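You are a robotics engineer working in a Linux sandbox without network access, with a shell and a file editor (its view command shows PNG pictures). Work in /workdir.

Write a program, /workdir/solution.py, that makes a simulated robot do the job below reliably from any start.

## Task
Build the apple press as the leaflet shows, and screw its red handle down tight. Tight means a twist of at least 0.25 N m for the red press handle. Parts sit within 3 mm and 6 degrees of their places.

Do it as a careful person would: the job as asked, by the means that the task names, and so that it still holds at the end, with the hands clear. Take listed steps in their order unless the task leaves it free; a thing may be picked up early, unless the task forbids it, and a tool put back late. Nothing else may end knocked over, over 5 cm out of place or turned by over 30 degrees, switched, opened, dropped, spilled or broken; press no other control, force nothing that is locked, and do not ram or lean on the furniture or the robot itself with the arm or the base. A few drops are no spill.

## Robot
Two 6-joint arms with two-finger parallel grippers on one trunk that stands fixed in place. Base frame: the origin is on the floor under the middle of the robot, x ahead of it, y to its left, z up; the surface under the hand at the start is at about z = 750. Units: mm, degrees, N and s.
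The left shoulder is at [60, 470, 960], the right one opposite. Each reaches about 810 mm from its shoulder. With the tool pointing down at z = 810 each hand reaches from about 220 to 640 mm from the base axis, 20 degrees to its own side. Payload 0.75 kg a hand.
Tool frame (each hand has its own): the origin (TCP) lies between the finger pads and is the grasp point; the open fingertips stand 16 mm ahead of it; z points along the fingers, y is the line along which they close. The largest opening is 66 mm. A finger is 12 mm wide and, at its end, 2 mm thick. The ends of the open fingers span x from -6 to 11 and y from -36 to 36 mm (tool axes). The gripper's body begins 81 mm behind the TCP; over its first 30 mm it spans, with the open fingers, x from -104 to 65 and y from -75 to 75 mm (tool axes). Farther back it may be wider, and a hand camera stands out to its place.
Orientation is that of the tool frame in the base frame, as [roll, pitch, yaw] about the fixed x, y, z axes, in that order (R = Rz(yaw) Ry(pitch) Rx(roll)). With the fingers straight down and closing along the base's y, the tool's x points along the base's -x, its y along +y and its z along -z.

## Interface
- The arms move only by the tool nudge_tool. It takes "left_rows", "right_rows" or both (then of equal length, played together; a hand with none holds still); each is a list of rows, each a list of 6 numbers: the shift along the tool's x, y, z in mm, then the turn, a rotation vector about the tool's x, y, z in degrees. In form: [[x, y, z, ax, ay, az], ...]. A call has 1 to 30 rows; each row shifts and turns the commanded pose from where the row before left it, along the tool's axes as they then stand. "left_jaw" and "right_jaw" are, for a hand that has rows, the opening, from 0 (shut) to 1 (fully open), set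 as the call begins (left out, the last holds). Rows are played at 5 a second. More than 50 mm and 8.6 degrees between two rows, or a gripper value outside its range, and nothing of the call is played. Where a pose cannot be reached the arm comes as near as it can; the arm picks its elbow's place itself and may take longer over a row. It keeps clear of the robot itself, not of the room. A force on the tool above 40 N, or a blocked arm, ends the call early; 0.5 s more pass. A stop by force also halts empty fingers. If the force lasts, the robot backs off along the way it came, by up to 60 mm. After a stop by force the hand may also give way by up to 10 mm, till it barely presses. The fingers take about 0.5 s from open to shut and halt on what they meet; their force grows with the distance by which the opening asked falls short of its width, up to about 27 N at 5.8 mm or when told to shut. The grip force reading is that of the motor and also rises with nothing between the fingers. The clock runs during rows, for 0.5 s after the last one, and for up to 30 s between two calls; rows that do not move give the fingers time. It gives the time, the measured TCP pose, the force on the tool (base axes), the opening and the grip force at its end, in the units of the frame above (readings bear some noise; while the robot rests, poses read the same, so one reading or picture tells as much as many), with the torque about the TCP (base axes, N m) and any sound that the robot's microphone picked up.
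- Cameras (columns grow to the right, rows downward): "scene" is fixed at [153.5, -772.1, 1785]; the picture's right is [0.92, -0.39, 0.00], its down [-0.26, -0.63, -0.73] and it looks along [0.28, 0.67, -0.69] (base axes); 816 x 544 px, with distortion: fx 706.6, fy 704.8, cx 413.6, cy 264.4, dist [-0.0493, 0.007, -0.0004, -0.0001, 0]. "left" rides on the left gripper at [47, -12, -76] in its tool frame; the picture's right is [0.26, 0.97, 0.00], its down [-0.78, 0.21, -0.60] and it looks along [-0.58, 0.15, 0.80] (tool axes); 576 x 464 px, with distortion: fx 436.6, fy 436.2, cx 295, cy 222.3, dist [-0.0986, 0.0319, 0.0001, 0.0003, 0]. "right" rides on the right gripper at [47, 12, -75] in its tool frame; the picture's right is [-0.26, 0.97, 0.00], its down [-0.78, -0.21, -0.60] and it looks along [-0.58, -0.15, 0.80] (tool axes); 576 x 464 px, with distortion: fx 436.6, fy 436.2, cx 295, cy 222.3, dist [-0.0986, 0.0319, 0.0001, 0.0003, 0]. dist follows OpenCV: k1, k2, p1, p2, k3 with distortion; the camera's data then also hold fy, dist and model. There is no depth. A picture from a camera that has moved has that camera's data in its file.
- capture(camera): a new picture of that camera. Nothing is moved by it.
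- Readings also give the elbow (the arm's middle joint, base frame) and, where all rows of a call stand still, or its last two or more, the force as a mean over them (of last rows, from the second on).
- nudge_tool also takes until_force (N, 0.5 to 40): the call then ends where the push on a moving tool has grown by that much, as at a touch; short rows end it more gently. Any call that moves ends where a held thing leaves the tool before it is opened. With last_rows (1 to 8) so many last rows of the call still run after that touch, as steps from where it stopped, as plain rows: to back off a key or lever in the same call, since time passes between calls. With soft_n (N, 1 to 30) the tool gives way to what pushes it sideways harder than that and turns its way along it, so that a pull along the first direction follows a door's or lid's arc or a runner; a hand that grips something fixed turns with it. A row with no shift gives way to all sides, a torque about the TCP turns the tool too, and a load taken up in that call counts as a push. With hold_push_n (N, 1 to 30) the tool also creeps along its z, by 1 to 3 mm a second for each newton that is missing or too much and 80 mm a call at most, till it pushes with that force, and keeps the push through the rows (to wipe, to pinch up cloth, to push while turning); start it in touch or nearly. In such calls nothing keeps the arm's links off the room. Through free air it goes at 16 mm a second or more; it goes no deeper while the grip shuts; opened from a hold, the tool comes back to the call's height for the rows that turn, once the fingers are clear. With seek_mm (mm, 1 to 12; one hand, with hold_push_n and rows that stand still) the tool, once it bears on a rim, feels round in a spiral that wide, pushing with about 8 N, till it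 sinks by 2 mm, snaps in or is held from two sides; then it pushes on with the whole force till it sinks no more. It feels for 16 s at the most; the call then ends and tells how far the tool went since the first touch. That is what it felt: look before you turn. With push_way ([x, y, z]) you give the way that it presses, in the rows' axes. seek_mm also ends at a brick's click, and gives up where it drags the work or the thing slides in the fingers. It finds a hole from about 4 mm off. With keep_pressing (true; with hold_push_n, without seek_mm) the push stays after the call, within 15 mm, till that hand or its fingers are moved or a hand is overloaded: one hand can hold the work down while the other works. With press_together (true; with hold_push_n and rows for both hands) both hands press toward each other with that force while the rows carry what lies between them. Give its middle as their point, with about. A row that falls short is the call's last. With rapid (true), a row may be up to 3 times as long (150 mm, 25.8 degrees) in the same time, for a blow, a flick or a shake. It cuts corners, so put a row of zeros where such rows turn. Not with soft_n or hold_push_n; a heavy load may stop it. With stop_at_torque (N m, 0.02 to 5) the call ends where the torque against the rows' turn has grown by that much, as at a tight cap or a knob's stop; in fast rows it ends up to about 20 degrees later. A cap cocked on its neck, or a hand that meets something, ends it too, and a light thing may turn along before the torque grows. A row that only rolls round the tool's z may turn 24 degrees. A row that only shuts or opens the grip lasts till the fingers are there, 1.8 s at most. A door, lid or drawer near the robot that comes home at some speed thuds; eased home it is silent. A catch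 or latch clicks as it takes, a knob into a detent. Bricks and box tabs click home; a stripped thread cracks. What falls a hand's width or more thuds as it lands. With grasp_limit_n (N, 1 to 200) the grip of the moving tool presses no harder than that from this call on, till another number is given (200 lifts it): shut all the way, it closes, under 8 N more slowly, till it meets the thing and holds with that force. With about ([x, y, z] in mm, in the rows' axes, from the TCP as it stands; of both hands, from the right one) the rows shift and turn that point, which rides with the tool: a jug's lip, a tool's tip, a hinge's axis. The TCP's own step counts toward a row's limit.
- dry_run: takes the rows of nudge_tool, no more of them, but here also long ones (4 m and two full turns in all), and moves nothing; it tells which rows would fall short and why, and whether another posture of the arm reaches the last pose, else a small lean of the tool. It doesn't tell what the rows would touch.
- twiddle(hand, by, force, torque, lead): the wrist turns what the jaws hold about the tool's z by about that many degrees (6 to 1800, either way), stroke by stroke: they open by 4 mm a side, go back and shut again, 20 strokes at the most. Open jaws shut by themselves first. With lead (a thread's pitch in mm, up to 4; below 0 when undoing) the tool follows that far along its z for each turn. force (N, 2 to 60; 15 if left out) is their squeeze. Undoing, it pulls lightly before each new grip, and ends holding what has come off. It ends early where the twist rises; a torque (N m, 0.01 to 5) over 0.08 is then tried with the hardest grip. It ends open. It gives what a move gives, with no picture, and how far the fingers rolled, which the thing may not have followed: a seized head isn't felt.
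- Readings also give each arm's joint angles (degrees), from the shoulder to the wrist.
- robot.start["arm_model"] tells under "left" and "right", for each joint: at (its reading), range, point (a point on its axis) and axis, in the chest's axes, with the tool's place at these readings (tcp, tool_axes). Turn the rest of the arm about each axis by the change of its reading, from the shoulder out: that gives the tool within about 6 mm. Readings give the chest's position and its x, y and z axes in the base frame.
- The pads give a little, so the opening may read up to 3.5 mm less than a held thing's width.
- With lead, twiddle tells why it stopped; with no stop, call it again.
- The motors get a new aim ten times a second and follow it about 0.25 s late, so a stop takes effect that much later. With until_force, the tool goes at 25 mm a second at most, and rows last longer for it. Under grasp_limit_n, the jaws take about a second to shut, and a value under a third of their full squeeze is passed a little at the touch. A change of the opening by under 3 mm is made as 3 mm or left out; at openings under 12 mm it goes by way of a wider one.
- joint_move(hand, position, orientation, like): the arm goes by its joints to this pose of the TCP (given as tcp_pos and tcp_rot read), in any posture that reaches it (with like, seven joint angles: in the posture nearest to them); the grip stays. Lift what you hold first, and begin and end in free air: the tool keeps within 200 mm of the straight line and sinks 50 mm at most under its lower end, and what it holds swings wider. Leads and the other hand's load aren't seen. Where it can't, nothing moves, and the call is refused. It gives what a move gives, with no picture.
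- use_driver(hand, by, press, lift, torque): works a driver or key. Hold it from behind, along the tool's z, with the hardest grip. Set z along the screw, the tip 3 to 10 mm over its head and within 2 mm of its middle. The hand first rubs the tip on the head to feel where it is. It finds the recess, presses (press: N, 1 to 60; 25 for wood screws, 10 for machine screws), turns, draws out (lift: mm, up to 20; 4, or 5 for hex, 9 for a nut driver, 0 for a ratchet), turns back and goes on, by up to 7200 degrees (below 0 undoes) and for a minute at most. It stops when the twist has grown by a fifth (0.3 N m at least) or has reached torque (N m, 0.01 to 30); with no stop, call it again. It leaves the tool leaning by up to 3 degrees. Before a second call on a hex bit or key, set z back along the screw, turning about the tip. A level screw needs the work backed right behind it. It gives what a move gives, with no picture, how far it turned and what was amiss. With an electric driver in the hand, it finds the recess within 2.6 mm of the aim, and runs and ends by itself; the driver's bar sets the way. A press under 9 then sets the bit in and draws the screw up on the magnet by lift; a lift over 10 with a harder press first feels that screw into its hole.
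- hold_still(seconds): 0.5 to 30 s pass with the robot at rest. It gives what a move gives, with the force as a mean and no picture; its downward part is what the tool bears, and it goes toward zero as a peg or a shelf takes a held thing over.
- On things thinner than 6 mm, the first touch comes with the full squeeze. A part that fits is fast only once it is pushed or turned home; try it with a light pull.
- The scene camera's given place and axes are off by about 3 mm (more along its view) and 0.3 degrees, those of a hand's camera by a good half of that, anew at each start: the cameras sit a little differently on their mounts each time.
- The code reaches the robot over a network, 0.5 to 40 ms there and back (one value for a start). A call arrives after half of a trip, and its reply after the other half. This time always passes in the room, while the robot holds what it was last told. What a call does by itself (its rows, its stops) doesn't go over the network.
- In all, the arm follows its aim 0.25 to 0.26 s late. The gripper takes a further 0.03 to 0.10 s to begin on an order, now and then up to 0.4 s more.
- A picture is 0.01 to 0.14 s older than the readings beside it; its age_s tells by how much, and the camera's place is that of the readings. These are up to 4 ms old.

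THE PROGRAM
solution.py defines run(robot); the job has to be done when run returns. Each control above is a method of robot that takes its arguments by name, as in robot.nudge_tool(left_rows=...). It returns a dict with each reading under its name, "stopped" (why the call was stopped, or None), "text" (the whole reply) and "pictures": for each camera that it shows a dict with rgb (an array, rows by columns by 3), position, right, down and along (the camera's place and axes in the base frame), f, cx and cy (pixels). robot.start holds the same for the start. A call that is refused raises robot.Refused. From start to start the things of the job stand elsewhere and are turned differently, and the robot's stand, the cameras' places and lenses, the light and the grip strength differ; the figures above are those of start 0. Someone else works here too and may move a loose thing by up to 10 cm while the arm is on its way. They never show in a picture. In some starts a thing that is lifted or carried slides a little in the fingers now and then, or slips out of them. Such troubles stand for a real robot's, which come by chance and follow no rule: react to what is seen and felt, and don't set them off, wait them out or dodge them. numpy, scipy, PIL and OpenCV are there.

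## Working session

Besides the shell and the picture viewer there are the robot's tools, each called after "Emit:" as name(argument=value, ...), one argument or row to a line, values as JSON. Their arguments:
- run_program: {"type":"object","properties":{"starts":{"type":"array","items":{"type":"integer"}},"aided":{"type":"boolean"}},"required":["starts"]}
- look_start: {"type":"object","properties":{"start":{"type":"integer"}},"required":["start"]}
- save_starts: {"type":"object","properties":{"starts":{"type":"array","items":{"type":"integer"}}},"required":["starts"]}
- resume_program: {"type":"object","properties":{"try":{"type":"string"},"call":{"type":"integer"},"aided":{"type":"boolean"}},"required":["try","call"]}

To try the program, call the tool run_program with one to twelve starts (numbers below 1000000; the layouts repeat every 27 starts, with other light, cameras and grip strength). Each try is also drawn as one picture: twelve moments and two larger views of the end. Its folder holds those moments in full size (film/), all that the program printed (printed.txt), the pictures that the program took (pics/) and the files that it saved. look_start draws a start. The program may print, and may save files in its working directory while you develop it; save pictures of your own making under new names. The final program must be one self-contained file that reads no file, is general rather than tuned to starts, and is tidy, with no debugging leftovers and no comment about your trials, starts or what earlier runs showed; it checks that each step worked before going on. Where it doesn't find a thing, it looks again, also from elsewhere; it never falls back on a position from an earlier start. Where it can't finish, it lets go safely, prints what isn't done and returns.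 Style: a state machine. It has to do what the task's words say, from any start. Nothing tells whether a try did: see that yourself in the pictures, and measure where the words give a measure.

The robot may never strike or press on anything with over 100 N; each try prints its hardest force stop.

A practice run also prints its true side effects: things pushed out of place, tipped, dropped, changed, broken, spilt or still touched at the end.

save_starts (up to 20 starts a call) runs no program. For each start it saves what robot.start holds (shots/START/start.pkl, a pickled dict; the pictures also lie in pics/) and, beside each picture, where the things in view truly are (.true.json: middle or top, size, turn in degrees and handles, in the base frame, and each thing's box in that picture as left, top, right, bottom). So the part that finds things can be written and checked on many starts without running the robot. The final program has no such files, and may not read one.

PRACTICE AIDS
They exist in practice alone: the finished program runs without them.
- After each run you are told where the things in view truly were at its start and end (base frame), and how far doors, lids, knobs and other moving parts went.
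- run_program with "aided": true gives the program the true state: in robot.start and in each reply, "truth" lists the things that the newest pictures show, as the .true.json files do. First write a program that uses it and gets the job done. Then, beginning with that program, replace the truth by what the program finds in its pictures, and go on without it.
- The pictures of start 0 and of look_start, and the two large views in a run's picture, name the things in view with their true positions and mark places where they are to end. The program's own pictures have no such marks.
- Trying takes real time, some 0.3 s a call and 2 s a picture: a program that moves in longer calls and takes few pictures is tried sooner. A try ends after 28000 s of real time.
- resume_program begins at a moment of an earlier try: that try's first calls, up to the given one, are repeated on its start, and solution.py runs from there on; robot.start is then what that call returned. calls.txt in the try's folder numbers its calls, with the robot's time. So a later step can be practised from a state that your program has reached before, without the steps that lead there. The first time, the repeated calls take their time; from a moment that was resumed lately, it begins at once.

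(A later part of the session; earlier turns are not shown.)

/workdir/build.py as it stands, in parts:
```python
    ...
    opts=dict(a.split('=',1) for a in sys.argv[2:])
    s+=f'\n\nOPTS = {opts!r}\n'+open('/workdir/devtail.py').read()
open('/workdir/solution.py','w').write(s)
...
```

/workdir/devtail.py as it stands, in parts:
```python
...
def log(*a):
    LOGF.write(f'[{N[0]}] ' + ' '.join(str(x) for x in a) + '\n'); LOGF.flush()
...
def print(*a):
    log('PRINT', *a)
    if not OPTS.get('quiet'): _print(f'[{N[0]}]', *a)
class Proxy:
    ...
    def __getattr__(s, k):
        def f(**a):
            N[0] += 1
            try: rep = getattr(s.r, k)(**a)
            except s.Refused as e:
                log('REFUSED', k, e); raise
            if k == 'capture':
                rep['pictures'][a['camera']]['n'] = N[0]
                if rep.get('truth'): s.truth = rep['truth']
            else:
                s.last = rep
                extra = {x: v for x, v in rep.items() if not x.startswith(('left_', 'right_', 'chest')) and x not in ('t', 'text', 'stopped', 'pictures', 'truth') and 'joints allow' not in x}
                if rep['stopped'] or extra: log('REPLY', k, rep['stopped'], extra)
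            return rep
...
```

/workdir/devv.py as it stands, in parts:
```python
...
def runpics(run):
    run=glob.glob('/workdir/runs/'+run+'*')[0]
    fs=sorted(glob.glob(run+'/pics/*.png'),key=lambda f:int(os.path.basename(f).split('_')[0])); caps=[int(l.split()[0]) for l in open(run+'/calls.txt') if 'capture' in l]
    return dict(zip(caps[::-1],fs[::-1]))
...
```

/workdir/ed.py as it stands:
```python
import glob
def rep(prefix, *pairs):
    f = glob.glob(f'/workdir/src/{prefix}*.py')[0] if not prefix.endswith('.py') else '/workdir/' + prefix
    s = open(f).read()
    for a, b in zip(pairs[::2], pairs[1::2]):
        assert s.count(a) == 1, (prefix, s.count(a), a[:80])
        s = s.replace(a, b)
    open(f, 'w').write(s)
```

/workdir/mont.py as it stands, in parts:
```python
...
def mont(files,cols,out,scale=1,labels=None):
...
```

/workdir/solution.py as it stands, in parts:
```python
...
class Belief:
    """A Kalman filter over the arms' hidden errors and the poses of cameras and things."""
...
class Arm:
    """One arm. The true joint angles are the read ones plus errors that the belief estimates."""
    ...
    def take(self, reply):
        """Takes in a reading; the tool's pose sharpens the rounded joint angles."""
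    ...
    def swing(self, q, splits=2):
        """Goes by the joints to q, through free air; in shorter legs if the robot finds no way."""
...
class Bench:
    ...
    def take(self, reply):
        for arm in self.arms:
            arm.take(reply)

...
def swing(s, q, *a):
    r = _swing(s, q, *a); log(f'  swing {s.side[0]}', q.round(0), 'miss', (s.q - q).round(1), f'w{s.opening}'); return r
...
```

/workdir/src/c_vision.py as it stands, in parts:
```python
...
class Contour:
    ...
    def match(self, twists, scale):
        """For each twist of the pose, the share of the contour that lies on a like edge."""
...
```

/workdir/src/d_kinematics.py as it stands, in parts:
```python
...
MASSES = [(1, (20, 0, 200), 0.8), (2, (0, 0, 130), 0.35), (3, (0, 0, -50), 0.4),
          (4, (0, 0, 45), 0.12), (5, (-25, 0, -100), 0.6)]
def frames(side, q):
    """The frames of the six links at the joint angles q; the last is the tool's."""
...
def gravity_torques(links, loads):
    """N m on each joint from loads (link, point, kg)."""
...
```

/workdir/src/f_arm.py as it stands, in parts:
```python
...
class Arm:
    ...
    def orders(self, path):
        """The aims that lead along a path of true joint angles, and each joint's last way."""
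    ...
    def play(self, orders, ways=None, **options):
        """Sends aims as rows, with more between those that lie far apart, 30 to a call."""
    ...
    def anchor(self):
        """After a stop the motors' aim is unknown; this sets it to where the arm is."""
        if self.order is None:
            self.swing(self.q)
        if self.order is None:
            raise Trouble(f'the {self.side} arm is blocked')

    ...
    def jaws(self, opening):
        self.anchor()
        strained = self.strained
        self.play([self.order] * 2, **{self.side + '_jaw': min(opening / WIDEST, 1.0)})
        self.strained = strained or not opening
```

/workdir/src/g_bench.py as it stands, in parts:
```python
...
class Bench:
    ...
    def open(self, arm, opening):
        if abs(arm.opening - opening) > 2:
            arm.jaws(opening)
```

Emit:
run_program(
  starts=[1,2,3,4,6,15],
)

```text
start 1: the program ran to its end; ended at 837 s after 601 calls; force stops 0; side effects: none; picture: runs/015_start1/film.png
truly, at the start (base frame, mm): steel juice pan middle [494.0, 430.0, 772.0], turned -90.0 degrees; black slotted floor middle [460.0, 602.0, 777.0], turned -177.0 degrees; beech stave middle [313.0, 78.0, 807.0], turned 0.0 degrees; beech stave middle [313.0, 33.0, 807.0], turned 0.0 degrees; beech stave middle [313.0, -12.0, 807.0], turned 0.0 degrees; beech stave middle [313.0, -57.0, 807.0], turned 0.0 degrees; beech stave middle [313.0, -102.0, 807.0], turned 0.0 degrees; beech stave middle [313.0, -147.0, 807.0], turned 0.0 degrees; beech stave middle [368.0, 78.0, 807.0], turned 0.0 degrees; beech stave middle [368.0, 33.0, 807.0], turned 0.0 degrees; beech stave middle [368.0, -12.0, 807.0], turned 0.0 degrees; beech stave middle [368.0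, -57.0, 807.0], turned 0.0 degrees; beech stave middle [368.0, -102.0, 807.0], turned 0.0 degrees; beech stave middle [368.0, -147.0, 807.0], turned 0.0 degrees; steel hoop middle [509.0, 33.0, 771.0], turned -8.0 degrees; green press piston middle [473.0, -208.0, 800.0], turned 7.0 degrees
truly, at the end (base frame, mm): steel juice pan middle [469.0, 230.0, 802.0], turned -90.0 degrees; black slotted floor middle [483.0, 230.0, 811.0], turned -179.0 degrees; beech stave middle [528.0, 205.0, 841.0], turned -29.0 degrees; beech stave middle [484.0, 178.0, 841.0], turned 91.0 degrees; beech stave middle [508.0, 276.0, 841.0], turned 61.0 degrees; beech stave middle [482.0, 282.0, 841.0], turned 91.0 degrees; beech stave middle [509.0, 186.0, 841.0], turned -59.0 degrees; beech stave middle [535.0, 231.0, 841.0], turned 1.0 degrees; beech stave middle [458.0, 185.0, 841.0], turned 61.0 degrees; beech stave middle [438.0, 204.0, 841.0], turned 31.0 degrees; beech stave middle [431.0, 230.0, 841.0], turned 1.0 degrees; beech stave middle [437.0, 256.0, 841.0], turned -30.0 degrees; steel hoop middle [482.0, 231.0, 879.0], turned -22.0 degrees; green press piston middle [484.0, 230.0, 867.0], turned 86.0 degrees; brass thrust washer middle [331.0, 383.0, 766.0], turned -141.0 degrees; red press handle middle [270.0, 300.0, 777.0], turned 94.0 degrees
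[56] carry: the right arm was stopped: stopped (right hand): the arm was blocked; the commanded pose is now the measured one
[452] lower: the held stave is not seen
[601] plan: no way to take the washer to its place
seated 16 troubles 3 real 1395 cpu 102

start 2: the program ran to its end; ended at 961 s after 682 calls; force stops 0; side effects: none; picture: runs/015_start2/film.png
truly, at the start (base frame, mm): steel juice pan middle [612.0, 459.0, 772.0], turned -108.0 degrees; black slotted floor middle [386.0, 516.0, 777.0], turned 156.0 degrees; beech stave middle [363.0, 28.0, 807.0], turned 0.0 degrees; beech stave middle [363.0, -17.0, 807.0], turned 0.0 degrees; beech stave middle [363.0, -62.0, 807.0], turned 0.0 degrees; beech stave middle [363.0, -107.0, 807.0], turned 0.0 degrees; beech stave middle [363.0, -152.0, 807.0], turned 0.0 degrees; beech stave middle [363.0, -197.0, 807.0], turned 0.0 degrees; beech stave middle [418.0, 28.0, 807.0], turned 0.0 degrees; beech stave middle [418.0, -17.0, 807.0], turned 0.0 degrees; beech stave middle [418.0, -62.0, 807.0], turned 0.0 degrees; beech stave middle [418.0, -107.0, 807.0], turned 0.0 degrees; beech stave middle [418.0, -152.0, 807.0], turned 0.0 degrees; beech stave middle [418.0, -197.0, 807.0], turned 0.0 degrees; steel hoop middle [510.0, -40.0, 771.0], turned 83.0 degrees; green press piston middle [550.0, -190.0, 803.0], turned -153.0 degrees
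truly, at the end (base frame, mm): steel juice pan middle [519.0, 181.0, 802.0], turned -92.0 degrees; black slotted floor middle [533.0, 180.0, 811.0], turned 179.0 degrees; beech stave middle [532.0, 128.0, 841.0], turned 89.0 degrees; beech stave middle [578.0, 153.0, 841.0], turned -31.0 degrees; beech stave middle [560.0, 224.0, 841.0], turned 59.0 degrees; beech stave middle [534.0, 232.0, 841.0], turned 89.0 degrees; beech stave middle [578.0, 205.0, 841.0], turned 29.0 degrees; beech stave middle [558.0, 134.0, 841.0], turned 119.0 degrees; beech stave middle [506.0, 136.0, 841.0], turned 59.0 degrees; beech stave middle [488.0, 155.0, 841.0], turned 29.0 degrees; beech stave middle [481.0, 181.0, 841.0], turned -1.0 degrees; beech stave middle [508.0, 225.0, 841.0], turned -61.0 degrees; steel hoop middle [532.0, 180.0, 879.0], turned 108.0 degrees; green press piston middle [532.0, 180.0, 867.0], turned -122.0 degrees; brass thrust washer middle [533.0, 180.0, 912.0], turned 17.0 degrees; red press handle middle [395.0, 142.0, 777.0], turned 162.0 degrees
[325] carry: it found no way there; nothing moved
[671] align: the held washer is not seen
seated 17 troubles 2 real 1728 cpu 103

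start 3: the program ran to its end; ended at 1159 s after 827 calls; force stops 0; side effects: none; picture: runs/015_start3/film.png
truly, at the start (base frame, mm): steel juice pan middle [494.0, 280.0, 772.0], turned -90.0 degrees; black slotted floor middle [419.0, 486.0, 777.0], turned 158.0 degrees; beech stave middle [313.0, -73.0, 807.0], turned 0.0 degrees; beech stave middle [313.0, -118.0, 807.0], turned 0.0 degrees; beech stave middle [313.0, -163.0, 807.0], turned 0.0 degrees; beech stave middle [313.0, -208.0, 807.0], turned 0.0 degrees; beech stave middle [313.0, -253.0, 807.0], turned 0.0 degrees; beech stave middle [313.0, -298.0, 807.0], turned 0.0 degrees; beech stave middle [368.0, -73.0, 807.0], turned 0.0 degrees; beech stave middle [368.0, -118.0, 807.0], turned 0.0 degrees; beech stave middle [368.0, -163.0, 807.0], turned 0.0 degrees; beech stave middle [368.0, -208.0, 807.0], turned 0.0 degrees; beech stave middle [368.0, -253.0, 807.0], turned 0.0 degrees; beech stave middle [368.0, -298.0, 807.0], turned 0.0 degrees; steel hoop middle [518.0, -100.0, 771.0], turned -90.0 degrees; green press piston middle [462.0, -327.0, 803.0], turned 8.0 degrees
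truly, at the end (base frame, mm): steel juice pan middle [469.0, 80.0, 802.0], turned -90.0 degrees; black slotted floor middle [483.0, 80.0, 811.0], turned 91.0 degrees; beech stave middle [528.0, 55.0, 841.0], turned -29.0 degrees; beech stave middle [484.0, 28.0, 841.0], turned 90.0 degrees; beech stave middle [528.0, 107.0, 841.0], turned 31.0 degrees; beech stave middle [437.0, 106.0, 841.0], turned -29.0 degrees; beech stave middle [431.0, 79.0, 841.0], turned 1.0 degrees; beech stave middle [438.0, 53.0, 841.0], turned 31.0 degrees; beech stave middle [510.0, 36.0, 841.0], turned -60.0 degrees; beech stave middle [535.0, 81.0, 841.0], turned 1.0 degrees; beech stave middle [458.0, 35.0, 841.0], turned 61.0 degrees; beech stave middle [456.0, 125.0, 841.0], turned -59.0 degrees; beech stave middle [482.0, 132.0, 841.0], turned 91.0 degrees; beech stave middle [508.0, 126.0, 841.0], turned 61.0 degrees; steel hoop middle [483.0, 81.0, 879.0], turned -16.0 degrees; green press piston middle [483.0, 80.0, 867.0], turned 99.0 degrees
[202] lower: stuck on the way
seated 17 troubles 1 real 2040 cpu 135

start 4: the program ran to its end; ended at 604 s after 430 calls; force stops 0; side effects: none; picture: runs/015_start4/film.png
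truly, at the start (base frame, mm): steel juice pan middle [570.0, 438.0, 772.0], turned -16.0 degrees; black slotted floor middle [408.0, 658.0, 776.0], turned -158.0 degrees; beech stave middle [363.0, 77.0, 807.0], turned 0.0 degrees; beech stave middle [363.0, 32.0, 807.0], turned 0.0 degrees; beech stave middle [363.0, -13.0, 807.0], turned 0.0 degrees; beech stave middle [363.0, -58.0, 807.0], turned 0.0 degrees; beech stave middle [363.0, -103.0, 807.0], turned 0.0 degrees; beech stave middle [363.0, -148.0, 807.0], turned 0.0 degrees; beech stave middle [418.0, 77.0, 807.0], turned 0.0 degrees; beech stave middle [418.0, 32.0, 807.0], turned 0.0 degrees; beech stave middle [418.0, -13.0, 807.0], turned 0.0 degrees; beech stave middle [418.0, -58.0, 807.0], turned 0.0 degrees; beech stave middle [418.0, -103.0, 807.0], turned 0.0 degrees; beech stave middle [418.0, -148.0, 807.0], turned 0.0 degrees; steel hoop middle [542.0, -10.0, 771.0], turned -54.0 degrees; green press piston middle [513.0, -182.0, 803.0], turned -159.0 degrees
truly, at the end (base frame, mm): steel juice pan middle [519.0, 230.0, 802.0], turned -91.0 degrees; black slotted floor middle [533.0, 230.0, 811.0], turned 180.0 degrees; beech stave middle [559.0, 185.0, 841.0], turned -61.0 degrees; beech stave middle [585.0, 230.0, 841.0], turned -1.0 degrees; beech stave middle [532.0, 178.0, 841.0], turned 89.0 degrees; beech stave middle [507.0, 186.0, 841.0], turned 59.0 degrees; beech stave middle [488.0, 205.0, 841.0], turned 29.0 degrees; beech stave middle [507.0, 275.0, 841.0], turned 120.0 degrees; beech stave middle [578.0, 204.0, 841.0], turned -31.0 degrees; beech stave middle [560.0, 275.0, 841.0], turned 59.0 degrees; beech stave middle [578.0, 256.0, 841.0], turned 29.0 degrees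; beech stave middle [534.0, 282.0, 841.0], turned 89.0 degrees; beech stave middle [418.0, -103.0, 807.0], turned 0.0 degrees; beech stave middle [418.0, -148.0, 807.0], turned 0.0 degrees; steel hoop middle [542.0, -10.0, 771.0], turned -54.0 degrees; green press piston middle [513.0, -182.0, 803.0], turned -159.0 degrees
[430] approach: no free way for the left arm
seated 12 troubles 1 real 1001 cpu 66

start 6: the program ran to its end; ended at 1048 s after 753 calls; force stops 4, the hardest at 44 N; side effects: press washer is still touched; press pan is still touched; press stave5 is still touched; press stave10 is still touched; picture: runs/015_start6/film.png
truly, at the start (base frame, mm): steel juice pan middle [544.0, 380.0, 772.0], turned -90.0 degrees; black slotted floor middle [410.0, 578.0, 777.0], turned -38.0 degrees; beech stave middle [363.0, 28.0, 807.0], turned 0.0 degrees; beech stave middle [363.0, -17.0, 807.0], turned 0.0 degrees; beech stave middle [363.0, -62.0, 807.0], turned 0.0 degrees; beech stave middle [363.0, -107.0, 807.0], turned 0.0 degrees; beech stave middle [363.0, -152.0, 807.0], turned 0.0 degrees; beech stave middle [363.0, -197.0, 807.0], turned 0.0 degrees; beech stave middle [418.0, 28.0, 807.0], turned 0.0 degrees; beech stave middle [418.0, -17.0, 807.0], turned 0.0 degrees; beech stave middle [418.0, -62.0, 807.0], turned 0.0 degrees; beech stave middle [418.0, -107.0, 807.0], turned 0.0 degrees; beech stave middle [418.0, -152.0, 807.0], turned 0.0 degrees; beech stave middle [418.0, -197.0, 807.0], turned 0.0 degrees; steel hoop middle [568.0, 0.0, 771.0], turned -90.0 degrees; green press piston middle [513.0, -153.0, 803.0], turned 81.0 degrees
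truly, at the end (base frame, mm): steel juice pan middle [519.0, 181.0, 802.0], turned -91.0 degrees; black slotted floor middle [533.0, 180.0, 811.0], turned -90.0 degrees; beech stave middle [534.0, 126.0, 841.0], turned 90.0 degrees; beech stave middle [587.0, 180.0, 841.0], turned 0.0 degrees; beech stave middle [559.0, 224.0, 841.0], turned 60.0 degrees; beech stave middle [534.0, 230.0, 841.0], turned 90.0 degrees; beech stave middle [509.0, 223.0, 841.0], turned 120.0 degrees; beech stave middle [581.0, 153.0, 841.0], turned -30.0 degrees; beech stave middle [561.0, 133.0, 841.0], turned 120.0 degrees; beech stave middle [509.0, 134.0, 841.0], turned 60.0 degrees; beech stave middle [490.0, 154.0, 841.0], turned 30.0 degrees; beech stave middle [491.0, 204.0, 841.0], turned -30.0 degrees; steel hoop middle [538.0, 176.0, 880.0], turned -65.0 degrees; green press piston middle [533.0, 179.0, 867.0], turned 149.0 degrees; brass thrust washer middle [535.0, 184.0, 965.0], turned -179.0 degrees; red press handle middle [390.0, 128.0, 777.0], turned -2.0 degrees
[638] align: the held piston is not seen
[707] lower: the washer is stuck 12 mm over its place
[720] lower: the washer is stuck 8 mm over its place
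[732] lower: the washer is stuck 12 mm over its place
[743] lower: the washer is stuck 8 mm over its place
[750] align: the left arm was stopped: stopped in row 2 (left hand): the force on the tool passed its limit at 44 N (the readings are from after the stop); the commanded pose is now the measured one
[751] carry: the left arm was stopped: stopped (left hand): the force on the tool passed its limit at 41 N (the readings are from after the stop); the commanded pose is now the measured one
[752] carry: the left arm was stopped: stopped (left hand): the force on the tool passed its limit at 40 N (the readings are from after the stop); the commanded pose is now the measured one
[753] carry: the left arm was stopped: stopped (left hand): the force on the tool passed its limit at 40 N (the readings are from after the stop); the commanded pose is now the measured one
seated 16 troubles 9 real 1916 cpu 117

start 15: the program ran to its end; ended at 195 s after 123 calls; force stops 1, the hardest at 40 N; side effects: none; picture: runs/015_start15/film.png
truly, at the start (base frame, mm): steel juice pan middle [708.0, 339.0, 772.0], turned 85.0 degrees; black slotted floor middle [430.0, 561.0, 775.0], turned -107.0 degrees; beech stave middle [413.0, -22.0, 807.0], turned 0.0 degrees; beech stave middle [413.0, -67.0, 807.0], turned 0.0 degrees; beech stave middle [413.0, -112.0, 807.0], turned 0.0 degrees; beech stave middle [413.0, -157.0, 807.0], turned 0.0 degrees; beech stave middle [413.0, -202.0, 807.0], turned 0.0 degrees; beech stave middle [413.0, -247.0, 807.0], turned 0.0 degrees; beech stave middle [468.0, -22.0, 807.0], turned 0.0 degrees; beech stave middle [468.0, -67.0, 807.0], turned 0.0 degrees; beech stave middle [468.0, -112.0, 807.0], turned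 0.0 degrees; beech stave middle [468.0, -157.0, 807.0], turned 0.0 degrees; beech stave middle [468.0, -202.0, 807.0], turned 0.0 degrees; beech stave middle [468.0, -247.0, 807.0], turned 0.0 degrees; steel hoop middle [630.0, -119.0, 771.0], turned -118.0 degrees; green press piston middle [587.0, -277.0, 803.0], turned -108.0 degrees
truly, at the end (base frame, mm): steel juice pan middle [569.0, 130.0, 802.0], turned -90.0 degrees; black slotted floor middle [430.0, 561.0, 775.0], turned -107.0 degrees; beech stave middle [413.0, -22.0, 807.0], turned 0.0 degrees; beech stave middle [413.0, -67.0, 807.0], turned 0.0 degrees; beech stave middle [413.0, -112.0, 807.0], turned 0.0 degrees; beech stave middle [413.0, -157.0, 807.0], turned 0.0 degrees; beech stave middle [413.0, -202.0, 807.0], turned 0.0 degrees; beech stave middle [468.0, -22.0, 807.0], turned 0.0 degrees; beech stave middle [468.0, -67.0, 807.0], turned 0.0 degrees; beech stave middle [468.0, -112.0, 807.0], turned 0.0 degrees; beech stave middle [468.0, -157.0, 807.0], turned 0.0 degrees; steel hoop middle [630.0, -119.0, 771.0], turned -118.0 degrees; green press piston middle [587.0, -277.0, 803.0], turned -108.0 degrees; brass thrust washer middle [466.0, 391.0, 766.0], turned -77.0 degrees; red press handle middle [486.0, 274.0, 777.0], turned -114.0 degrees; tray divider middle [538.0, 891.0, 788.0], turned -90.0 degrees
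[57] carry: the left arm was stopped: stopped (left hand): the force on the tool passed its limit at 40 N (the readings are from after the stop); the commanded pose is now the measured one
[123] approach: the floor is not where it was
seated 1 troubles 2 real 337 cpu 43
```

```bash
cd /workdir; cat > lg.sh <<'E'
#!/bin/bash
# lg.sh RUN from to [width]
awk -v a=$2 -v b=$3 '{n=substr($1,2,length($1)-2)+0; if (n>=a && n<=b) print}' /workdir/runs/$1/log.txt | sed -E 's/\[ +/[/g; s/  +/ /g; s/\. / /g; s/\.\]/]/g' | cut -c1-${4:-150}
E
chmod +x lg.sh; echo S1; ./lg.sh 015_start1 52 58 200; ./lg.sh 015_start1 444 453;  ./lg.sh 015_start1 599 601; echo S15; ./lg.sh 015_start15 48 59 200; ./lg.sh 015_start15 114 123; echo S4; ./lg.sh 015_start4 424 430
```

```text
S1
[52] jaws l 0.0 -> 2.8
[53] glide l miss [1.4 -0 2.9] [-0.2 -0.2 0.1] F [6 1 -6] w3.1
[53] == carry seated 0 t 97.0
[54] swing l [18 31 72 -53 85 103] miss [0.1 -0 -0.1 -0.7 -0.1 -0.1] w3.1
[55] swing l [-9 24 87 -58 59 94] miss [-0.4 0.1 0.2 -0.6 0.1 0.3] w3.1
[56] REPLY joint_move stopped (right hand): the arm was blocked; the commanded pose is now the measured one {'stops so far': 1, 'stopped (right hand)': 'the arm was blocked; the commanded pose is now 
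[56] swing r [46 44 39 25 44 -128] miss [-0.4 9.9 0.8 2.4 -1.5 -1.8] w66.1
[56] PRINT carry: the right arm was stopped: stopped (right hand): the arm was blocked; the commanded pose is now the measured one
[56] == recover seated 0 t 101.6
[56] == carry seated 0 t 101.6
[57] REPLY joint_move None {'stops so far': 1}
[57] swing l [-9 24 87 -58 59 94] miss [0.2 -0 -0.3 0.2 0.1 0 ] w3.1
[58] REPLY joint_move None {'stops so far': 1}
[58] swing r [43 38 60 33 39 -136] miss [-0.4 -0.2 0.4 0.7 -0.4 -0.9] w66.1
[444] REPLY joint_move None {'stops so far': 1}
[444] swing l [-40 8 100 34 64 -83] miss [-0.1 -0.2 0.2 0.2 0.1 -0.5] w7.0
[445] REPLY joint_move None {'stops so far': 1}
[445] swing r [48 53 55 107 23 99] miss [-0 -0.3 0.2 0.1 -0.2 -0.3] w66.1
[445] == align seated 12 t 621.4
[446] REPLY hold_still None {'stops so far': 1}
[447] see r pan n186 s0.77 u9 d284 OK off [-1.5 0 0.5 -0 0.2 -0 ] sd [0.6 0.6 0.7 0.3 0.2 0.2]
[447] see r floor n171 s0.77 u7 d281 OK off [0.3 0.1 0.3 -0 0.2 0.4] sd [0.3 0.5 0.4 0.3 0.2 0.2]
[447] see r stand n89 s0.69 u16 d310 OK off [-1.2 0.7 -0.2 0.2 0.5 -0 ] sd [0.4 0.7 0.4 0.3 0.2 0.2]
[447] see r stave n81 s0.87 u2 d254 OK off [1.1 -1.1 -1.1 -0.2 -0.5 0 ] sd [1.3 4.1 1.6 2.5 0.8 0.8]
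[447] == lower seated 12 t 622.4
[448] REPLY nudge_tool None {'stops so far': 1}
[448] glide l miss [-0 -0.4 0.4] [-0.2 0.2 0.1] F [1 0 1] w7.0
[449] REPLY nudge_tool None {'stops so far': 1}
[449] glide l miss [0 -0.1 -0.3] [-0.1 0.1 0.1] F [-1 -1 1] w7.0
[450] REPLY nudge_tool None {'stops so far': 1}
[450] glide l miss [0.7 0.7 -0 ] [-0 -0.2 0.1] F [1 -1 2] w7.0
[451] REPLY hold_still None {'stops so far': 1}
[452] see r pan n178 s0.76 u2 d284 OK off [-0.3 0 -0.1 0 0.1 0.1] sd [0.2 0.5 0.4 0.3 0.2 0.2]
[452] see r floor n153 s0.74 u6 d280 OK off [0.3 -0.1 0.3 -0.1 0.1 0.4] sd [0.2 0.5 0.4 0.3 0.2 0.2]
[452] see r stand n89 s0.67 u15 d310 OK off [-1.1 0.6 -0.3 0.3 0.4 0 ] sd [0.3 0.7 0.4 0.3 0.2 0.2]
[452] see r stave n75 s0.59 u43 d296 BAD off [0.5 -0.2 0.3 0.6 -0.2 -3.7] sd [0.9 0.5 0.6 0.3 0.5 0.6]
[452] see r stave n75 s0.64 u43 d296 BAD off [0.8 -0.2 0.5 0.6 -0.4 -5.1] sd [1.3 16.3 5.8 10 0.7 0.8]
[452] PRINT lower: the held stave is not seen
[452] == recover seated 12 t 628.5
[453] REPLY nudge_tool None {'stops so far': 1}
[453] glide l miss [-0.7 -0.8 -0.7] [0.2 -0.1 0 ] F [1 1 -3] w7.0
[453] == carry seated 12 t 631.8
[599] REPLY nudge_tool None {'stops so far': 1}
[599] jaws l 66.0 -> 66.1
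[600] REPLY hold_still None {'stops so far': 1}
[601] found l washer n81 s0.97 [325.6 384.8 761.8] yaw 0.2 tilt 0.1
[601] == plan seated 16 t 837.1
[601] PRINT plan: no way to take the washer to its place
[601] == recover seated 16 t 837.1
S15
[48] swing l [-4 20 110 14 -18 142] miss [-0.2 -0.1 -0.2 -0.5 0.3 0.6] w66.0
[49] swing l [-7 55 46 0 79 132] miss [-0.1 0.3 -0.4 0 0.5 -0.2] w66.0
[51] see l stand n91 s0.85 u8 d350 OK off [-0.5 -2.5 2.9 -0.3 0 0.2] sd [1.1 1.2 1.4 0.3 0.3 0.2]
[51] see l pan n141 s0.89 u13 d176 OK off [2.9 -0.6 1.1 -0.1 -0.2 -0.2] sd [0.8 0.8 0.8 0.3 0.3 0.4]
[51] == grasp seated 0 t 104.7
[52] jaws l 40.0 -> 40.0
[53] glide l miss [-0.5 -0.9 0.4] [-0 0.1 -0.4] F [-1 0 1] w40.0
[54] glide l miss [-0.5 -0.7 -0.2] [0 -0.2 -0.2] F [1 0 0] w40.0
[55] jaws l 0.0 -> 3.1
[56] glide l miss [0.6 -1.5 -0.5] [-0.2 -0 -0.1] F [2 -1 -5] w3.1
[56] == carry seated 0 t 111.8
[57] REPLY joint_move stopped (left hand): the force on the tool passed its limit at 40 N (the readings are from after the stop); the commanded pose is now the measured one {'stops so far': '1, the ha
[57] swing l [-13 18 73 -0 76 56] miss [3.9 36 -17.7 -3.3 5.3 32.6] w4.5
[57] PRINT carry: the left arm was stopped: stopped (left hand): the force on the tool passed its limit at 40 N (the readings are from after the stop); the commanded pose is now the measured one
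[57] == recover seated 0 t 113.2
[57] == carry seated 0 t 113.2
[58] REPLY joint_move None {'stops so far': '1, the hardest at 40 N'}
[58] swing l [-20 53 54 -0 73 -20] miss [-0 -0.2 -0.4 0.3 -0 -0 ] w3.1
[59] REPLY joint_move None {'stops so far': '1, the hardest at 40 N'}
[59] swing r [21 39 58 49 45 -158] miss [0 -0.1 -0.3 0.6 0.2 -1 ] w66.0
[114] REPLY hold_still None {'stops so far': '1, the hardest at 40 N'}
[115] see r stand n177 s0.83 u4 d403 OK off [1.2 -0.6 -0.5 -0.2 -0.4 -0.1] sd [0.8 0.5 0.6 0.2 0.3 0.2]
[115] see r pan n376 s0.79 u1 d378 OK off [-0 0.7 1.2 -0.2 -0.1 0.9] sd [0.9 1 3 1.2 1.2 2 ]
[115] placed [-0.1 0.4 1 -0.2 -0.1 0.9]
[115] == choose seated 1 t 182.0
[115] == inspect seated 1 t 182.0
[116] REPLY joint_move None {'stops so far': '1, the hardest at 40 N'}
[116] swing l [-20 17 125 -106 -54 -65] miss [-0 0.1 -0.5 -0.9 0 0.8] w12.6
[117] REPLY nudge_tool None {'stops so far': '1, the hardest at 40 N'}
[117] jaws l 66.0 -> 65.5
[118] REPLY hold_still None {'stops so far': '1, the hardest at 40 N'}
[119] found l floor n460 s0.66 [299 657.3 779.4] yaw 46.4 tilt 32.6
[119] == plan seated 1 t 187.0
[119] move left floor at [299 657 779] w34.8 lean 46 merit 5.2 final True to [577 132 793] [31 34 101 15 83 -116] [-45 49 69 54 50 -93]
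[119] == approach seated 1 t 187.0
[120] REPLY joint_move None {'stops so far': '1, the hardest at 40 N'}
[120] swing l [5 -8 107 -46 19 -90] miss [-0.1 0 0.3 -0.5 -0.5 0.6] w65.5
[121] REPLY joint_move None {'stops so far': '1, the hardest at 40 N'}
[121] swing l [30 33 93 14 91 -115] miss [0.1 -0 -0.1 0.8 0.6 -0.9] w65.5
[122] REPLY hold_still None {'stops so far': '1, the hardest at 40 N'}
[123] see l floor n325 s0.13 u3 d150 BAD off [-2.7 -5.1 0.1 0.3 0.2 1.2] sd [1.8 4.4 1.4 0.4 0.3 8 ]
[123] PRINT approach: the floor is not where it was
[123] == recover seated 1 t 194.9
S4
[424] glide l miss [0.1 -0.1 0.2] [-0 0.1 -0.1] F [1 0 1] w6.9
[425] jaws l 13.0 -> 13.1
[426] glide l miss [1 -0.4 -0 ] [-0.1 0.1 0.1] F [2 -2 -1] w13.1
[426] == check seated 11 t 597.9
[428] see r pan n205 s0.84 u0 d345 OK off [0 0.2 -0.1 -0 0 0.1] sd [0.2 0.6 0.5 0.3 0.2 0.2]
[428] see r floor n207 s0.80 u3 d342 OK off [0.1 -0.7 0.4 0 -0.1 -0.2] sd [0.2 0.6 0.4 0.3 0.2 0.2]
[428] see r stand n86 s0.79 u8 d370 OK off [0.9 -0.6 -0.4 -0.2 -0.4 0.1] sd [0.8 0.3 0.5 0.2 0.3 0.2]
[428] see r stave n96 s0.79 u1 d374 OK off [0.1 -0.3 -0 0.1 0.3 -1.2] sd [1 0.9 3 1.2 1.2 2 ]
[428] placed [0.1 -0.2 0.1 0.2 0.3 -1.2]
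[428] == choose seated 12 t 598.9
[428] == plan seated 12 t 598.9
[428] move left stave at [420 -102 763] w8 lean 42 merit 5.0 final True to [482 231 796] [-50 54 55 -38 44 -119] [-13 27 99 -52 57 -72]
[428] == approach seated 12 t 598.9
[429] jaws l 66.0 -> 65.5
[430] swing r [30 -55 145 -16 46 -86] miss [0.5 -0.1 0.1 -0.6 -0.2 0.7] w66.0
[430] PRINT approach: no free way for the left arm
[430] == recover seated 12 t 603.7
```

```bash
cd /workdir; python3 - <<'E'
from ed import rep
rep('devtail.py', "and 'joints allow' not in x}", "and 'joints allow' not in x and 'stop' not in x}")
E
sed -i 's/| sed -E/| grep -v "None {.stops so" | sed -E/' lg.sh
grep "swing r" runs/015_start1/log.txt | head -14 | cut -c1-100; sed -n 54,58p runs/015_start1/calls.txt; sed -n 55,58p runs/015_start15/calls.txt; ls runs/015_start15/film; python3 - <<'E'
# duration of swings against largest joint change
import re,numpy as np
rows=[]
for run in ('015_start1','015_start2','015_start3','015_start6'):
    T={int(l.split()[0]):float(l.split()[1]) for l in open(f'runs/{run}/calls.txt') if l.split()[0].isdigit()}
    last={}
    for l in open(f'runs/{run}/log.txt'):
        m=re.match(r'\[(\d+)\]\s+swing (.) \[(.*?)\] miss \[(.*?)\]',l)
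        if 'glide' in l: last.pop(l.split()[2],None)
        if m:
            n=int(m[1]); q=np.array(m[3].split(),float)
            if m[2] in last and last[m[2]][0]==n-1 and n in T: rows.append((np.abs(q-last[m[2]][1]),T[n]-T[n-1],last[m[2]][1][1],q[1]))
            last[m[2]]=(n,q)
for d,t,a,b in sorted(rows,key=lambda r:r[0].max())[::6]: print(d.astype(int),round(t,1),a,b)
E
```

```text
[2]   swing r [  0. -64. 156.   0.  38.   0.] miss [ 0.5  0.3 -0.1 -0.7  0.   0.7] w66.1
[24]   swing r [ 35. -17. 103. -38.  40. -44.] miss [-0.4 -0.2  0.2  0.5  0.  -1.2] w66.1
[25]   swing r [ 70.  56.  44. -76.  42. -89.] miss [ 0.4 -0.   0.1 -0.4  0.   0.4] w66.1
[28]   swing r [ 76.  21. 104. 118. -34.  40.] miss [-0.3 -0.2 -0.1  0.1 -0.1 -0.1] w66.1
[31]   swing r [ 39.  35.  70.  57.  23. 169.] miss [-0.4  0.1  0.1 -0.5 -0.4  0.3] w66.1
[34]   swing r [ 28.  -4. 104. -12. -31. 164.] miss [ 0.1 -0.  -0.   0.2  0.4  0.1] w66.1
[35]   swing r [ 17.  26. 137. -80. -84. 160.] miss [ 0.1  0.1 -0.2  0.1 -0.1 -0.2] w66.1
[38]   swing r [ 32.  12.  98. -20. -30.   6.] miss [-0.  -0.   0.2  0.  -0.1  0. ] w66.1
[39]   swing r [  46.   56.   48.   41.   25. -147.] miss [ 0.2  0.2 -0.6 -1.3  0.5  1.2] w66.1
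[56]   swing r [  46.   44.   39.   25.   44. -128.] miss [-0.4  9.9  0.8  2.4 -1.5 -1.8] w66.1
[58]   swing r [  43.   38.   60.   33.   39. -136.] miss [-0.4 -0.2  0.4  0.7 -0.4 -0.9] w66.1
[59]   swing r [ 74.  47.  46. 112. -29.  14.] miss [ 0.1  0.  -0.   1.   0.2 -1. ] w66.1
[60]   swing r [ 74.  50.  54.  92. -27.  36.] miss [ 0.  -0.1  0.1 -0.2 -0.   0.7] w66.1
[99]   swing r [53. 42. 63. 89. 24. 50.] miss [-0.2  0.1 -0.2 -1.1 -0.   0.9] w66.1
54 98.2 s joint_move
55 99.4 s joint_move
56 101.6 s joint_move
57 102.3 s joint_move
58 104.4 s joint_move
55 111.8 s nudge_tool
56 113.2 s joint_move
57 115.5 s joint_move
58 116.7 s joint_move
00_0s.png
01_7s.png
02_35s.png
03_46s.png
04_63s.png
05_74s.png
06_101s.png
07_113s.png
08_133s.png
09_148s.png
10_178s.png
11_195s.png
[0 0 0 0 0 0] 1.2 41.0 41.0
[0 8 0 1 6 5] 0.8 45.0 53.0
[0 8 2 0 9 6] 1.0 24.0 32.0
[0 4 4 0 9 0] 0.9 41.0 45.0
[0 5 4 3 9 4] 0.9 47.0 52.0
[ 0  8  4  4 10  7] 1.5 19.0 27.0
[ 0  2 11  0 11  7] 0.9 16.0 18.0
[ 0  3  9  7 11 10] 1.3 10.0 13.0
[ 0  3  9  1 11  4] 1.0 34.0 37.0
[ 5  4  6  2 12  1] 0.9 4.0 8.0
[ 1  1 11  0 12  0] 0.9 31.0 32.0
[ 0  1 12  0 13  2] 1.0 11.0 12.0
[ 0  0 13  2 13  4] 1.0 28.0 28.0
[ 0  2 10  1 13  2] 1.0 16.0 18.0
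[16  6  5  1  0 12] 1.0 42.0 36.0
[ 0 17  7  0  9  5] 1.1 27.0 44.0
[ 4  8 12  4 11 19] 0.9 21.0 13.0
[ 0 20  5  0  0  0] 1.1 -11.0 9.0
[ 0  3  8 20  2 22] 1.1 47.0 50.0
[ 0 15 24  0  0  0] 1.2 -40.0 -55.0
[22 25  2  0 23 22] 1.3 4.0 29.0
[ 5 26  1 16  5 28] 1.2 5.0 31.0
[32 29 31 15  7 30] 1.0 47.0 18.0
[19 33 23 29  3 18] 1.1 15.0 48.0
[ 0 35 23  0  0  0] 1.4 6.0 41.0
[ 7 37 34 11  0 22] 1.4 53.0 16.0
[30 35 42  8 31 20] 1.5 6.0 41.0
[21  7 13 18 10 48] 0.0 12.0 19.0
[50 28 19 24 47  1] 1.7 9.0 37.0
[39  2  4  7 22 54] 1.5 -13.0 -11.0
[ 0 59 44  0  0  0] 1.5 -10.0 49.0
[33 32 31 22  3 61] 1.5 38.0 6.0
[36 43 12 62 64 13] 2.0 -13.0 30.0
[11 30 33 68 53  4] 2.1 -4.0 26.0
[55 70 56 17  7 56] 2.1 -27.0 43.0
[20 73 45  2  4 69] 2.1 -28.0 45.0
[62 77 63  3  3 34] 2.2 -24.0 53.0
[19 46 20 65 84 42] 2.3 -2.0 44.0
[ 7 14 31 32 15 90] 3.9 22.0 36.0
[15  4 13 24 78 95] 1.5 28.0 24.0
[23 48 46 72  2 98] 2.2 -10.0 38.0
[ 50  27   8 106   6  46] 2.7 9.0 36.0
[ 35  60  30 115  14  55] 3.0 -12.0 48.0
[ 36  53  52  23   1 118] 2.2 -4.0 49.0
[  9  18   4  19  40 128] 2.4 29.0 47.0
[ 30  33  25   7  53 147] 2.6 -4.0 29.0
[ 14  44  50  61  55 153] 2.6 12.0 56.0
[ 34  44  55  11   6 163] 1.5 3.0 47.0
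[ 37   7  14 123  29 204] 3.3 40.0 33.0
[ 40  63  90  41  81 284] 4.4 -2.0 61.0
```

```bash
cd /workdir; ls runs/015_start1/film | tr '\n' ' '; cat mont.py; python3 - <<'E'
from devv import *
P=runpics('015_start15'); Q=runpics('015_start1')
ims=[cv2.imread('runs/015_start15/film/06_101s.png'),cv2.imread('runs/015_start15/film/07_113s.png')]
print(ims[0].shape)
mont([np.clip(i*1.3,0,255).astype(np.uint8) for i in ims],2,'v/a.png',1)
E
```

```text
00_0s.png 01_40s.png 02_67s.png 03_107s.png 04_151s.png 05_210s.png 06_263s.png 07_365s.png 08_506s.png 09_660s.png 10_732s.png 11_837s.png import sys,cv2,numpy as np
def mont(files,cols,out,scale=1,labels=None):
    ims=[]
    for i,f in enumerate(files):
        im=cv2.imread(f) if isinstance(f,str) else f.copy()
        if scale!=1: im=cv2.resize(im,None,fx=scale,fy=scale,interpolation=cv2.INTER_AREA if scale<1 else cv2.INTER_CUBIC)
        if labels: cv2.putText(im,str(labels[i]),(4,16),0,0.55,(0,255,255),2)
        ims.append(im)
    h=max(i.shape[0] for i in ims); w=max(i.shape[1] for i in ims)
    rows=(len(ims)+cols-1)//cols
    M=np.zeros((rows*h,cols*w,3),np.uint8)
    for k,im in enumerate(ims):
        M[k//cols*h:k//cols*h+im.shape[0],k%cols*w:k%cols*w+im.shape[1]]=im
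    cv2.imwrite(out,M)
(400, 640, 3)
```

View /workdir/v/a.png

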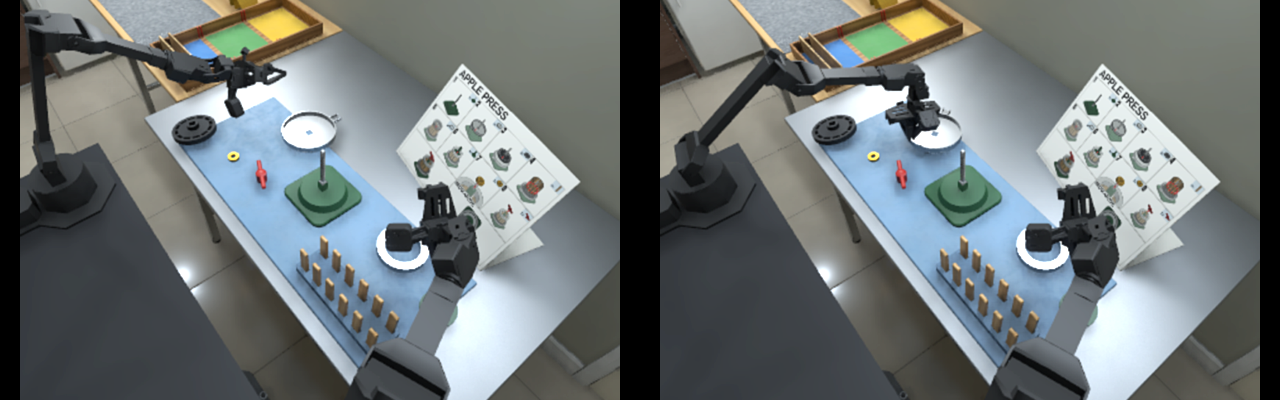

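```bash
cd /workdir; cat > exb.py <<'E'
"""exb.py FILE: solution = src + FILE (own run())"""
import glob,sys
open('/workdir/solution.py','w').write(''.join(open(f).read() for f in sorted(glob.glob('/workdir/src/*.py')))+'\nnp.set_printoptions(suppress=True,precision=1,linewidth=170)\n'+open(sys.argv[1]).read())
E
cat > ex4.py <<'E'
def run(robot):
    last=[robot.start]
    def on(r): last[0]=r; a.take(r)
    a=Arm('left',robot,Belief(),on); q0=a.read.copy(); print(q0)
    def go(d):
        t=last[0]['t']; s=a.swing(q0+np.array(d,float)); print(d,'->',a.read-q0,round(last[0]['t']-t,1),last[0]['left_wrist_force'],s and s[20:70])
    go([0,-4,0,0,0,0]); go([0,0,0,0,0,0]); go([0,-12,0,0,0,0]); go([0,0,0,0,0,0]); go([0,-35,0,0,0,0]); go([0,0,0,0,0,0]); go([0,-35,0,0,0,-76]); go([0,0,0,0,0,0]); go([0,-35,27,0,0,0]); go([0,0,0,0,0,0]); go([-6,-35,27,0,-3,-76])
E
python3 exb.py ex4.py
```

```text
(no output)
```

Emit:
resume_program(
  try="015_start15",
  call=55,
)

```text
start 15: the program ran to its end; ended at 123 s after 11 calls; force stops 5, the hardest at 46 N; side effects: press pan is still touched; picture: runs/016_start15/film.png
truly, at the start (base frame, mm): steel juice pan middle [708.0, 339.0, 772.0], turned 85.0 degrees; black slotted floor middle [430.0, 561.0, 775.0], turned -107.0 degrees; beech stave middle [413.0, -22.0, 807.0], turned 0.0 degrees; beech stave middle [413.0, -67.0, 807.0], turned 0.0 degrees; beech stave middle [413.0, -112.0, 807.0], turned 0.0 degrees; beech stave middle [413.0, -157.0, 807.0], turned 0.0 degrees; beech stave middle [413.0, -202.0, 807.0], turned 0.0 degrees; beech stave middle [413.0, -247.0, 807.0], turned 0.0 degrees; beech stave middle [468.0, -22.0, 807.0], turned 0.0 degrees; beech stave middle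 [468.0, -67.0, 807.0], turned 0.0 degrees; beech stave middle [468.0, -112.0, 807.0], turned 0.0 degrees; beech stave middle [468.0, -157.0, 807.0], turned 0.0 degrees; beech stave middle [468.0, -202.0, 807.0], turned 0.0 degrees; beech stave middle [468.0, -247.0, 807.0], turned 0.0 degrees; steel hoop middle [630.0, -119.0, 771.0], turned -118.0 degrees; green press piston middle [587.0, -277.0, 803.0], turned -108.0 degrees
truly, at the end (base frame, mm): steel juice pan middle [685.0, 366.0, 777.0], turned 114.0 degrees; black slotted floor middle [430.0, 561.0, 775.0], turned -107.0 degrees; beech stave middle [413.0, -22.0, 807.0], turned 0.0 degrees; beech stave middle [413.0, -67.0, 807.0], turned 0.0 degrees; beech stave middle [413.0, -112.0, 807.0], turned 0.0 degrees; beech stave middle [413.0, -157.0, 807.0], turned 0.0 degrees; beech stave middle [413.0, -202.0, 807.0], turned 0.0 degrees; beech stave middle [413.0, -247.0, 807.0], turned 0.0 degrees; beech stave middle [468.0, -22.0, 807.0], turned 0.0 degrees; beech stave middle [468.0, -67.0, 807.0], turned 0.0 degrees; beech stave middle [468.0, -112.0, 807.0], turned 0.0 degrees; beech stave middle [468.0, -157.0, 807.0], turned 0.0 degrees; beech stave middle [468.0, -202.0, 807.0], turned 0.0 degrees; beech stave middle [468.0, -247.0, 807.0], turned 0.0 degrees; steel hoop middle [630.0, -119.0, 771.0], turned -118.0 degrees; green press piston middle [587.0, -277.0, 803.0], turned -108.0 degrees
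[ -7.1  56.3  44.5  -0.7  76.3 135.3]
[0, -4, 0, 0, 0, 0] -> [ 0.  -3.6 -0.1  0.   0.3  0.1] 0.8 [4.7, -0.8, -3.3] None
[0, 0, 0, 0, 0, 0] -> [0.  0.2 0.  0.  0.2 0. ] 0.8 [-2.0, 0.4, -1.0] None
[0, -12, 0, 0, 0, 0] -> [ 0.  -0.2  1.1  0.  -0.4  0.1] 1.2 [-4.4, -0.2, -3.3]  the force on the tool passed its limit at 40 N (t
[0, 0, 0, 0, 0, 0] -> [ 0.  -0.1  0.3  0.2  0.2  0. ] 0.7 [-6.9, 0.5, -1.4] None
[0, -35, 0, 0, 0, 0] -> [ 0.  -0.5  1.4  0.1 -0.6  0.1] 1.2 [0.6, 0.1, -3.8]  the force on the tool passed its limit at 40 N (t
[0, 0, 0, 0, 0, 0] -> [ 0.  -0.2  0.1  0.1 -0.   0.1] 0.7 [-5.9, 0.0, -1.6] None
[0, -35, 0, 0, 0, -76] -> [  3.5  -2.2  -9.6 -10.    8.7 -43.2] 1.5 [-4.1, 0.4, -1.6]  the force on the tool passed its limit at 40 N (t
[0, 0, 0, 0, 0, 0] -> [-0.2 -0.   0.4  0.1 -0.3 -0.4] 1.2 [2.1, 0.6, -1.7] None
[0, -35, 27, 0, 0, 0] -> [-0.1 -2.9 11.4  0.  -0.8  0.4] 1.3 [-3.5, 2.2, 2.0]  the force on the tool passed its limit at 46 N (t
[0, 0, 0, 0, 0, 0] -> [ 0.1  0.1 -0.1  0.   0.1 -0. ] 0.9 [-8.9, 1.1, -1.2] None
[-6, -35, 27, 0, -3, -76] -> [ -0.8  -1.3   7.   -3.3   2.8 -31.8] 1.3 [-5.4, 0.7, -1.7]  the force on the tool passed its limit at 42 N (t
```

```bash
cd /workdir
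python3 - <<'E'
from devv import *
import re
rows=[]
for run in glob.glob('runs/015_*'):
    last={}
    for l in open(f'{run}/log.txt'):
        m=re.match(r'\[(\d+)\]\s+swing (.) \[(.*?)\] miss \[(.*?)\] w(.*)',l)
        if m:
            q=np.array(m[3].split(),float); miss=np.array(m[4].split(),float)
            if m[2] in last and last[m[2]][1]-q[1]>7:
                a=last[m[2]]; rows.append((gravity_torques(frames('left',a),MASSES)[1],a,q-a,m[5],np.abs(miss).max()>3))
            last[m[2]]=q+miss
for r in sorted(rows,key=lambda r:-abs(r[0]))[:22]: print(round(r[0],1),r[1].round().astype(int),r[2].round().astype(int),r[3],r[4])
E
cat > ex4.py <<'E'
def run(robot):
    last=[robot.start]
    def on(r): last[0]=r; a.take(r)
    a=Arm('left',robot,Belief(),on); q0=a.read.copy()
    def go(d):
        t=last[0]['t']; s=a.swing(q0+np.array(d,float)); print('swing',d,'->',(a.read-q0)[1:3],round(last[0]['t']-t,1),s and s[20:45])
    def rows(d,n):
        a.anchor(); t=last[0]['t']; o,w=a.orders(np.linspace(a.q,q0+np.array(d,float),n+1)[1:]); s=a.play(o,w); print('rows',n,d,'->',(a.read-q0)[1:3],round(last[0]['t']-t,1),s and s[10:45])
    Z=[0]*6
    for n in (12,6,4):
        rows([0,-12,0,0,0,0],n); rows(Z,8)
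    rows([-6,-35,27,0,-3,-76],12); rows(Z,20); a.jaws(20)
    go([0,-4,0,0,0,0]); go([0,-16,0,0,0,0]); go([0,-4,0,0,0,0]); go([0,-35,0,0,0,0]); go([0,-4,-10,0,0,0]); go([0,-35,-10,0,0,0]); go([0,-8,-18,0,0,0]); go([0,-35,-18,0,0,0])
    go([0,0,0,0,-55,0]); go([0,-12,-9,0,-35,0]); go([0,0,0,0,-55,0]); go([0,-30,-9,0,-55,0]); go([0,2,-8,0,-55,0]); go([0,-30,-9,0,-55,0])
E
python3 exb.py ex4.py
```

```text
9.7 [  51   59   39  -93  -11 -103] [ -21 -114  106   -4    1    4] 66.0 False
9.7 [  48   61   45  -56  -28 -140] [ -18 -116  100   -1    0    0] 66.0 False
9.7 [  41   60   33 -108  -33  -69] [ -11 -115  112    0    0    0] 66.1 False
9.6 [ 67  61  38 -51  52 -22] [ -37 -105   90    0    0    0] 66.0 False
9.6 [ 33  60  38  88  38 118] [ 29  -8   7 -10 -54 -51] 66.0 False
9.5 [  39   59   39   40   34 -144] [  -9 -114  106    0    0    0] 66.0 False
9.5 [  39   60   45  -81  -56 -147] [  -9 -115  100    0    0    0] 66.0 False
9.5 [ 79  57  31 -46  42 150] [ -34  -16   29   53   19 -324] 66.0 False
9.5 [ 62  56  50  51 -20  96] [ -32 -111   95    0    0    0] 66.0 False
9.4 [41 56 45 79 35 94] [ -2  -9 -13 -24  11  30] 66.0 False
9.4 [  73   59   49 -108   50  -56] [-43 -99  72   0   0   0] 66.1 False
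9.4 [ 41  55  47 -91 -28 -64] [ -3 -15  26  17  -6 -22] 65.7 False
9.4 [ 70  56  44 -76  42 -89] [  6 -35  60 194 -76 129] 66.1 False
9.4 [  46   56   47   40   26 -146] [  0 -12  -8 -15  18  18] 66.1 True
9.4 [59 53 39  7 44 68] [  0 -15  20   0  -2  -3] 66.1 False
9.4 [58 53 38 -2 52 35] [ -28 -108  107    0    0    0] 66.0 False
9.4 [-84  61  36  59  61 128] [  37  -85   66  -74    7 -107] 66.0 False
9.4 [ 49  54  52 104  21  60] [ -2 -14  -4 -44   3  46] 66.0 False
9.3 [  47   58   57  -44  -32 -131] [ -1 -18   5 -20   7  24] 66.0 False
9.3 [ 35  55  47  84  34 118] [  -5 -110   98    0    1    0] 66.1 False
9.3 [  46   54   40   27   42 -130] [ -3 -16  20   6  -4  -6] 66.1 False
9.3 [-43  53  42 -17  56  34] [  7 -37  35  11   0 -22] 17.9 False
```

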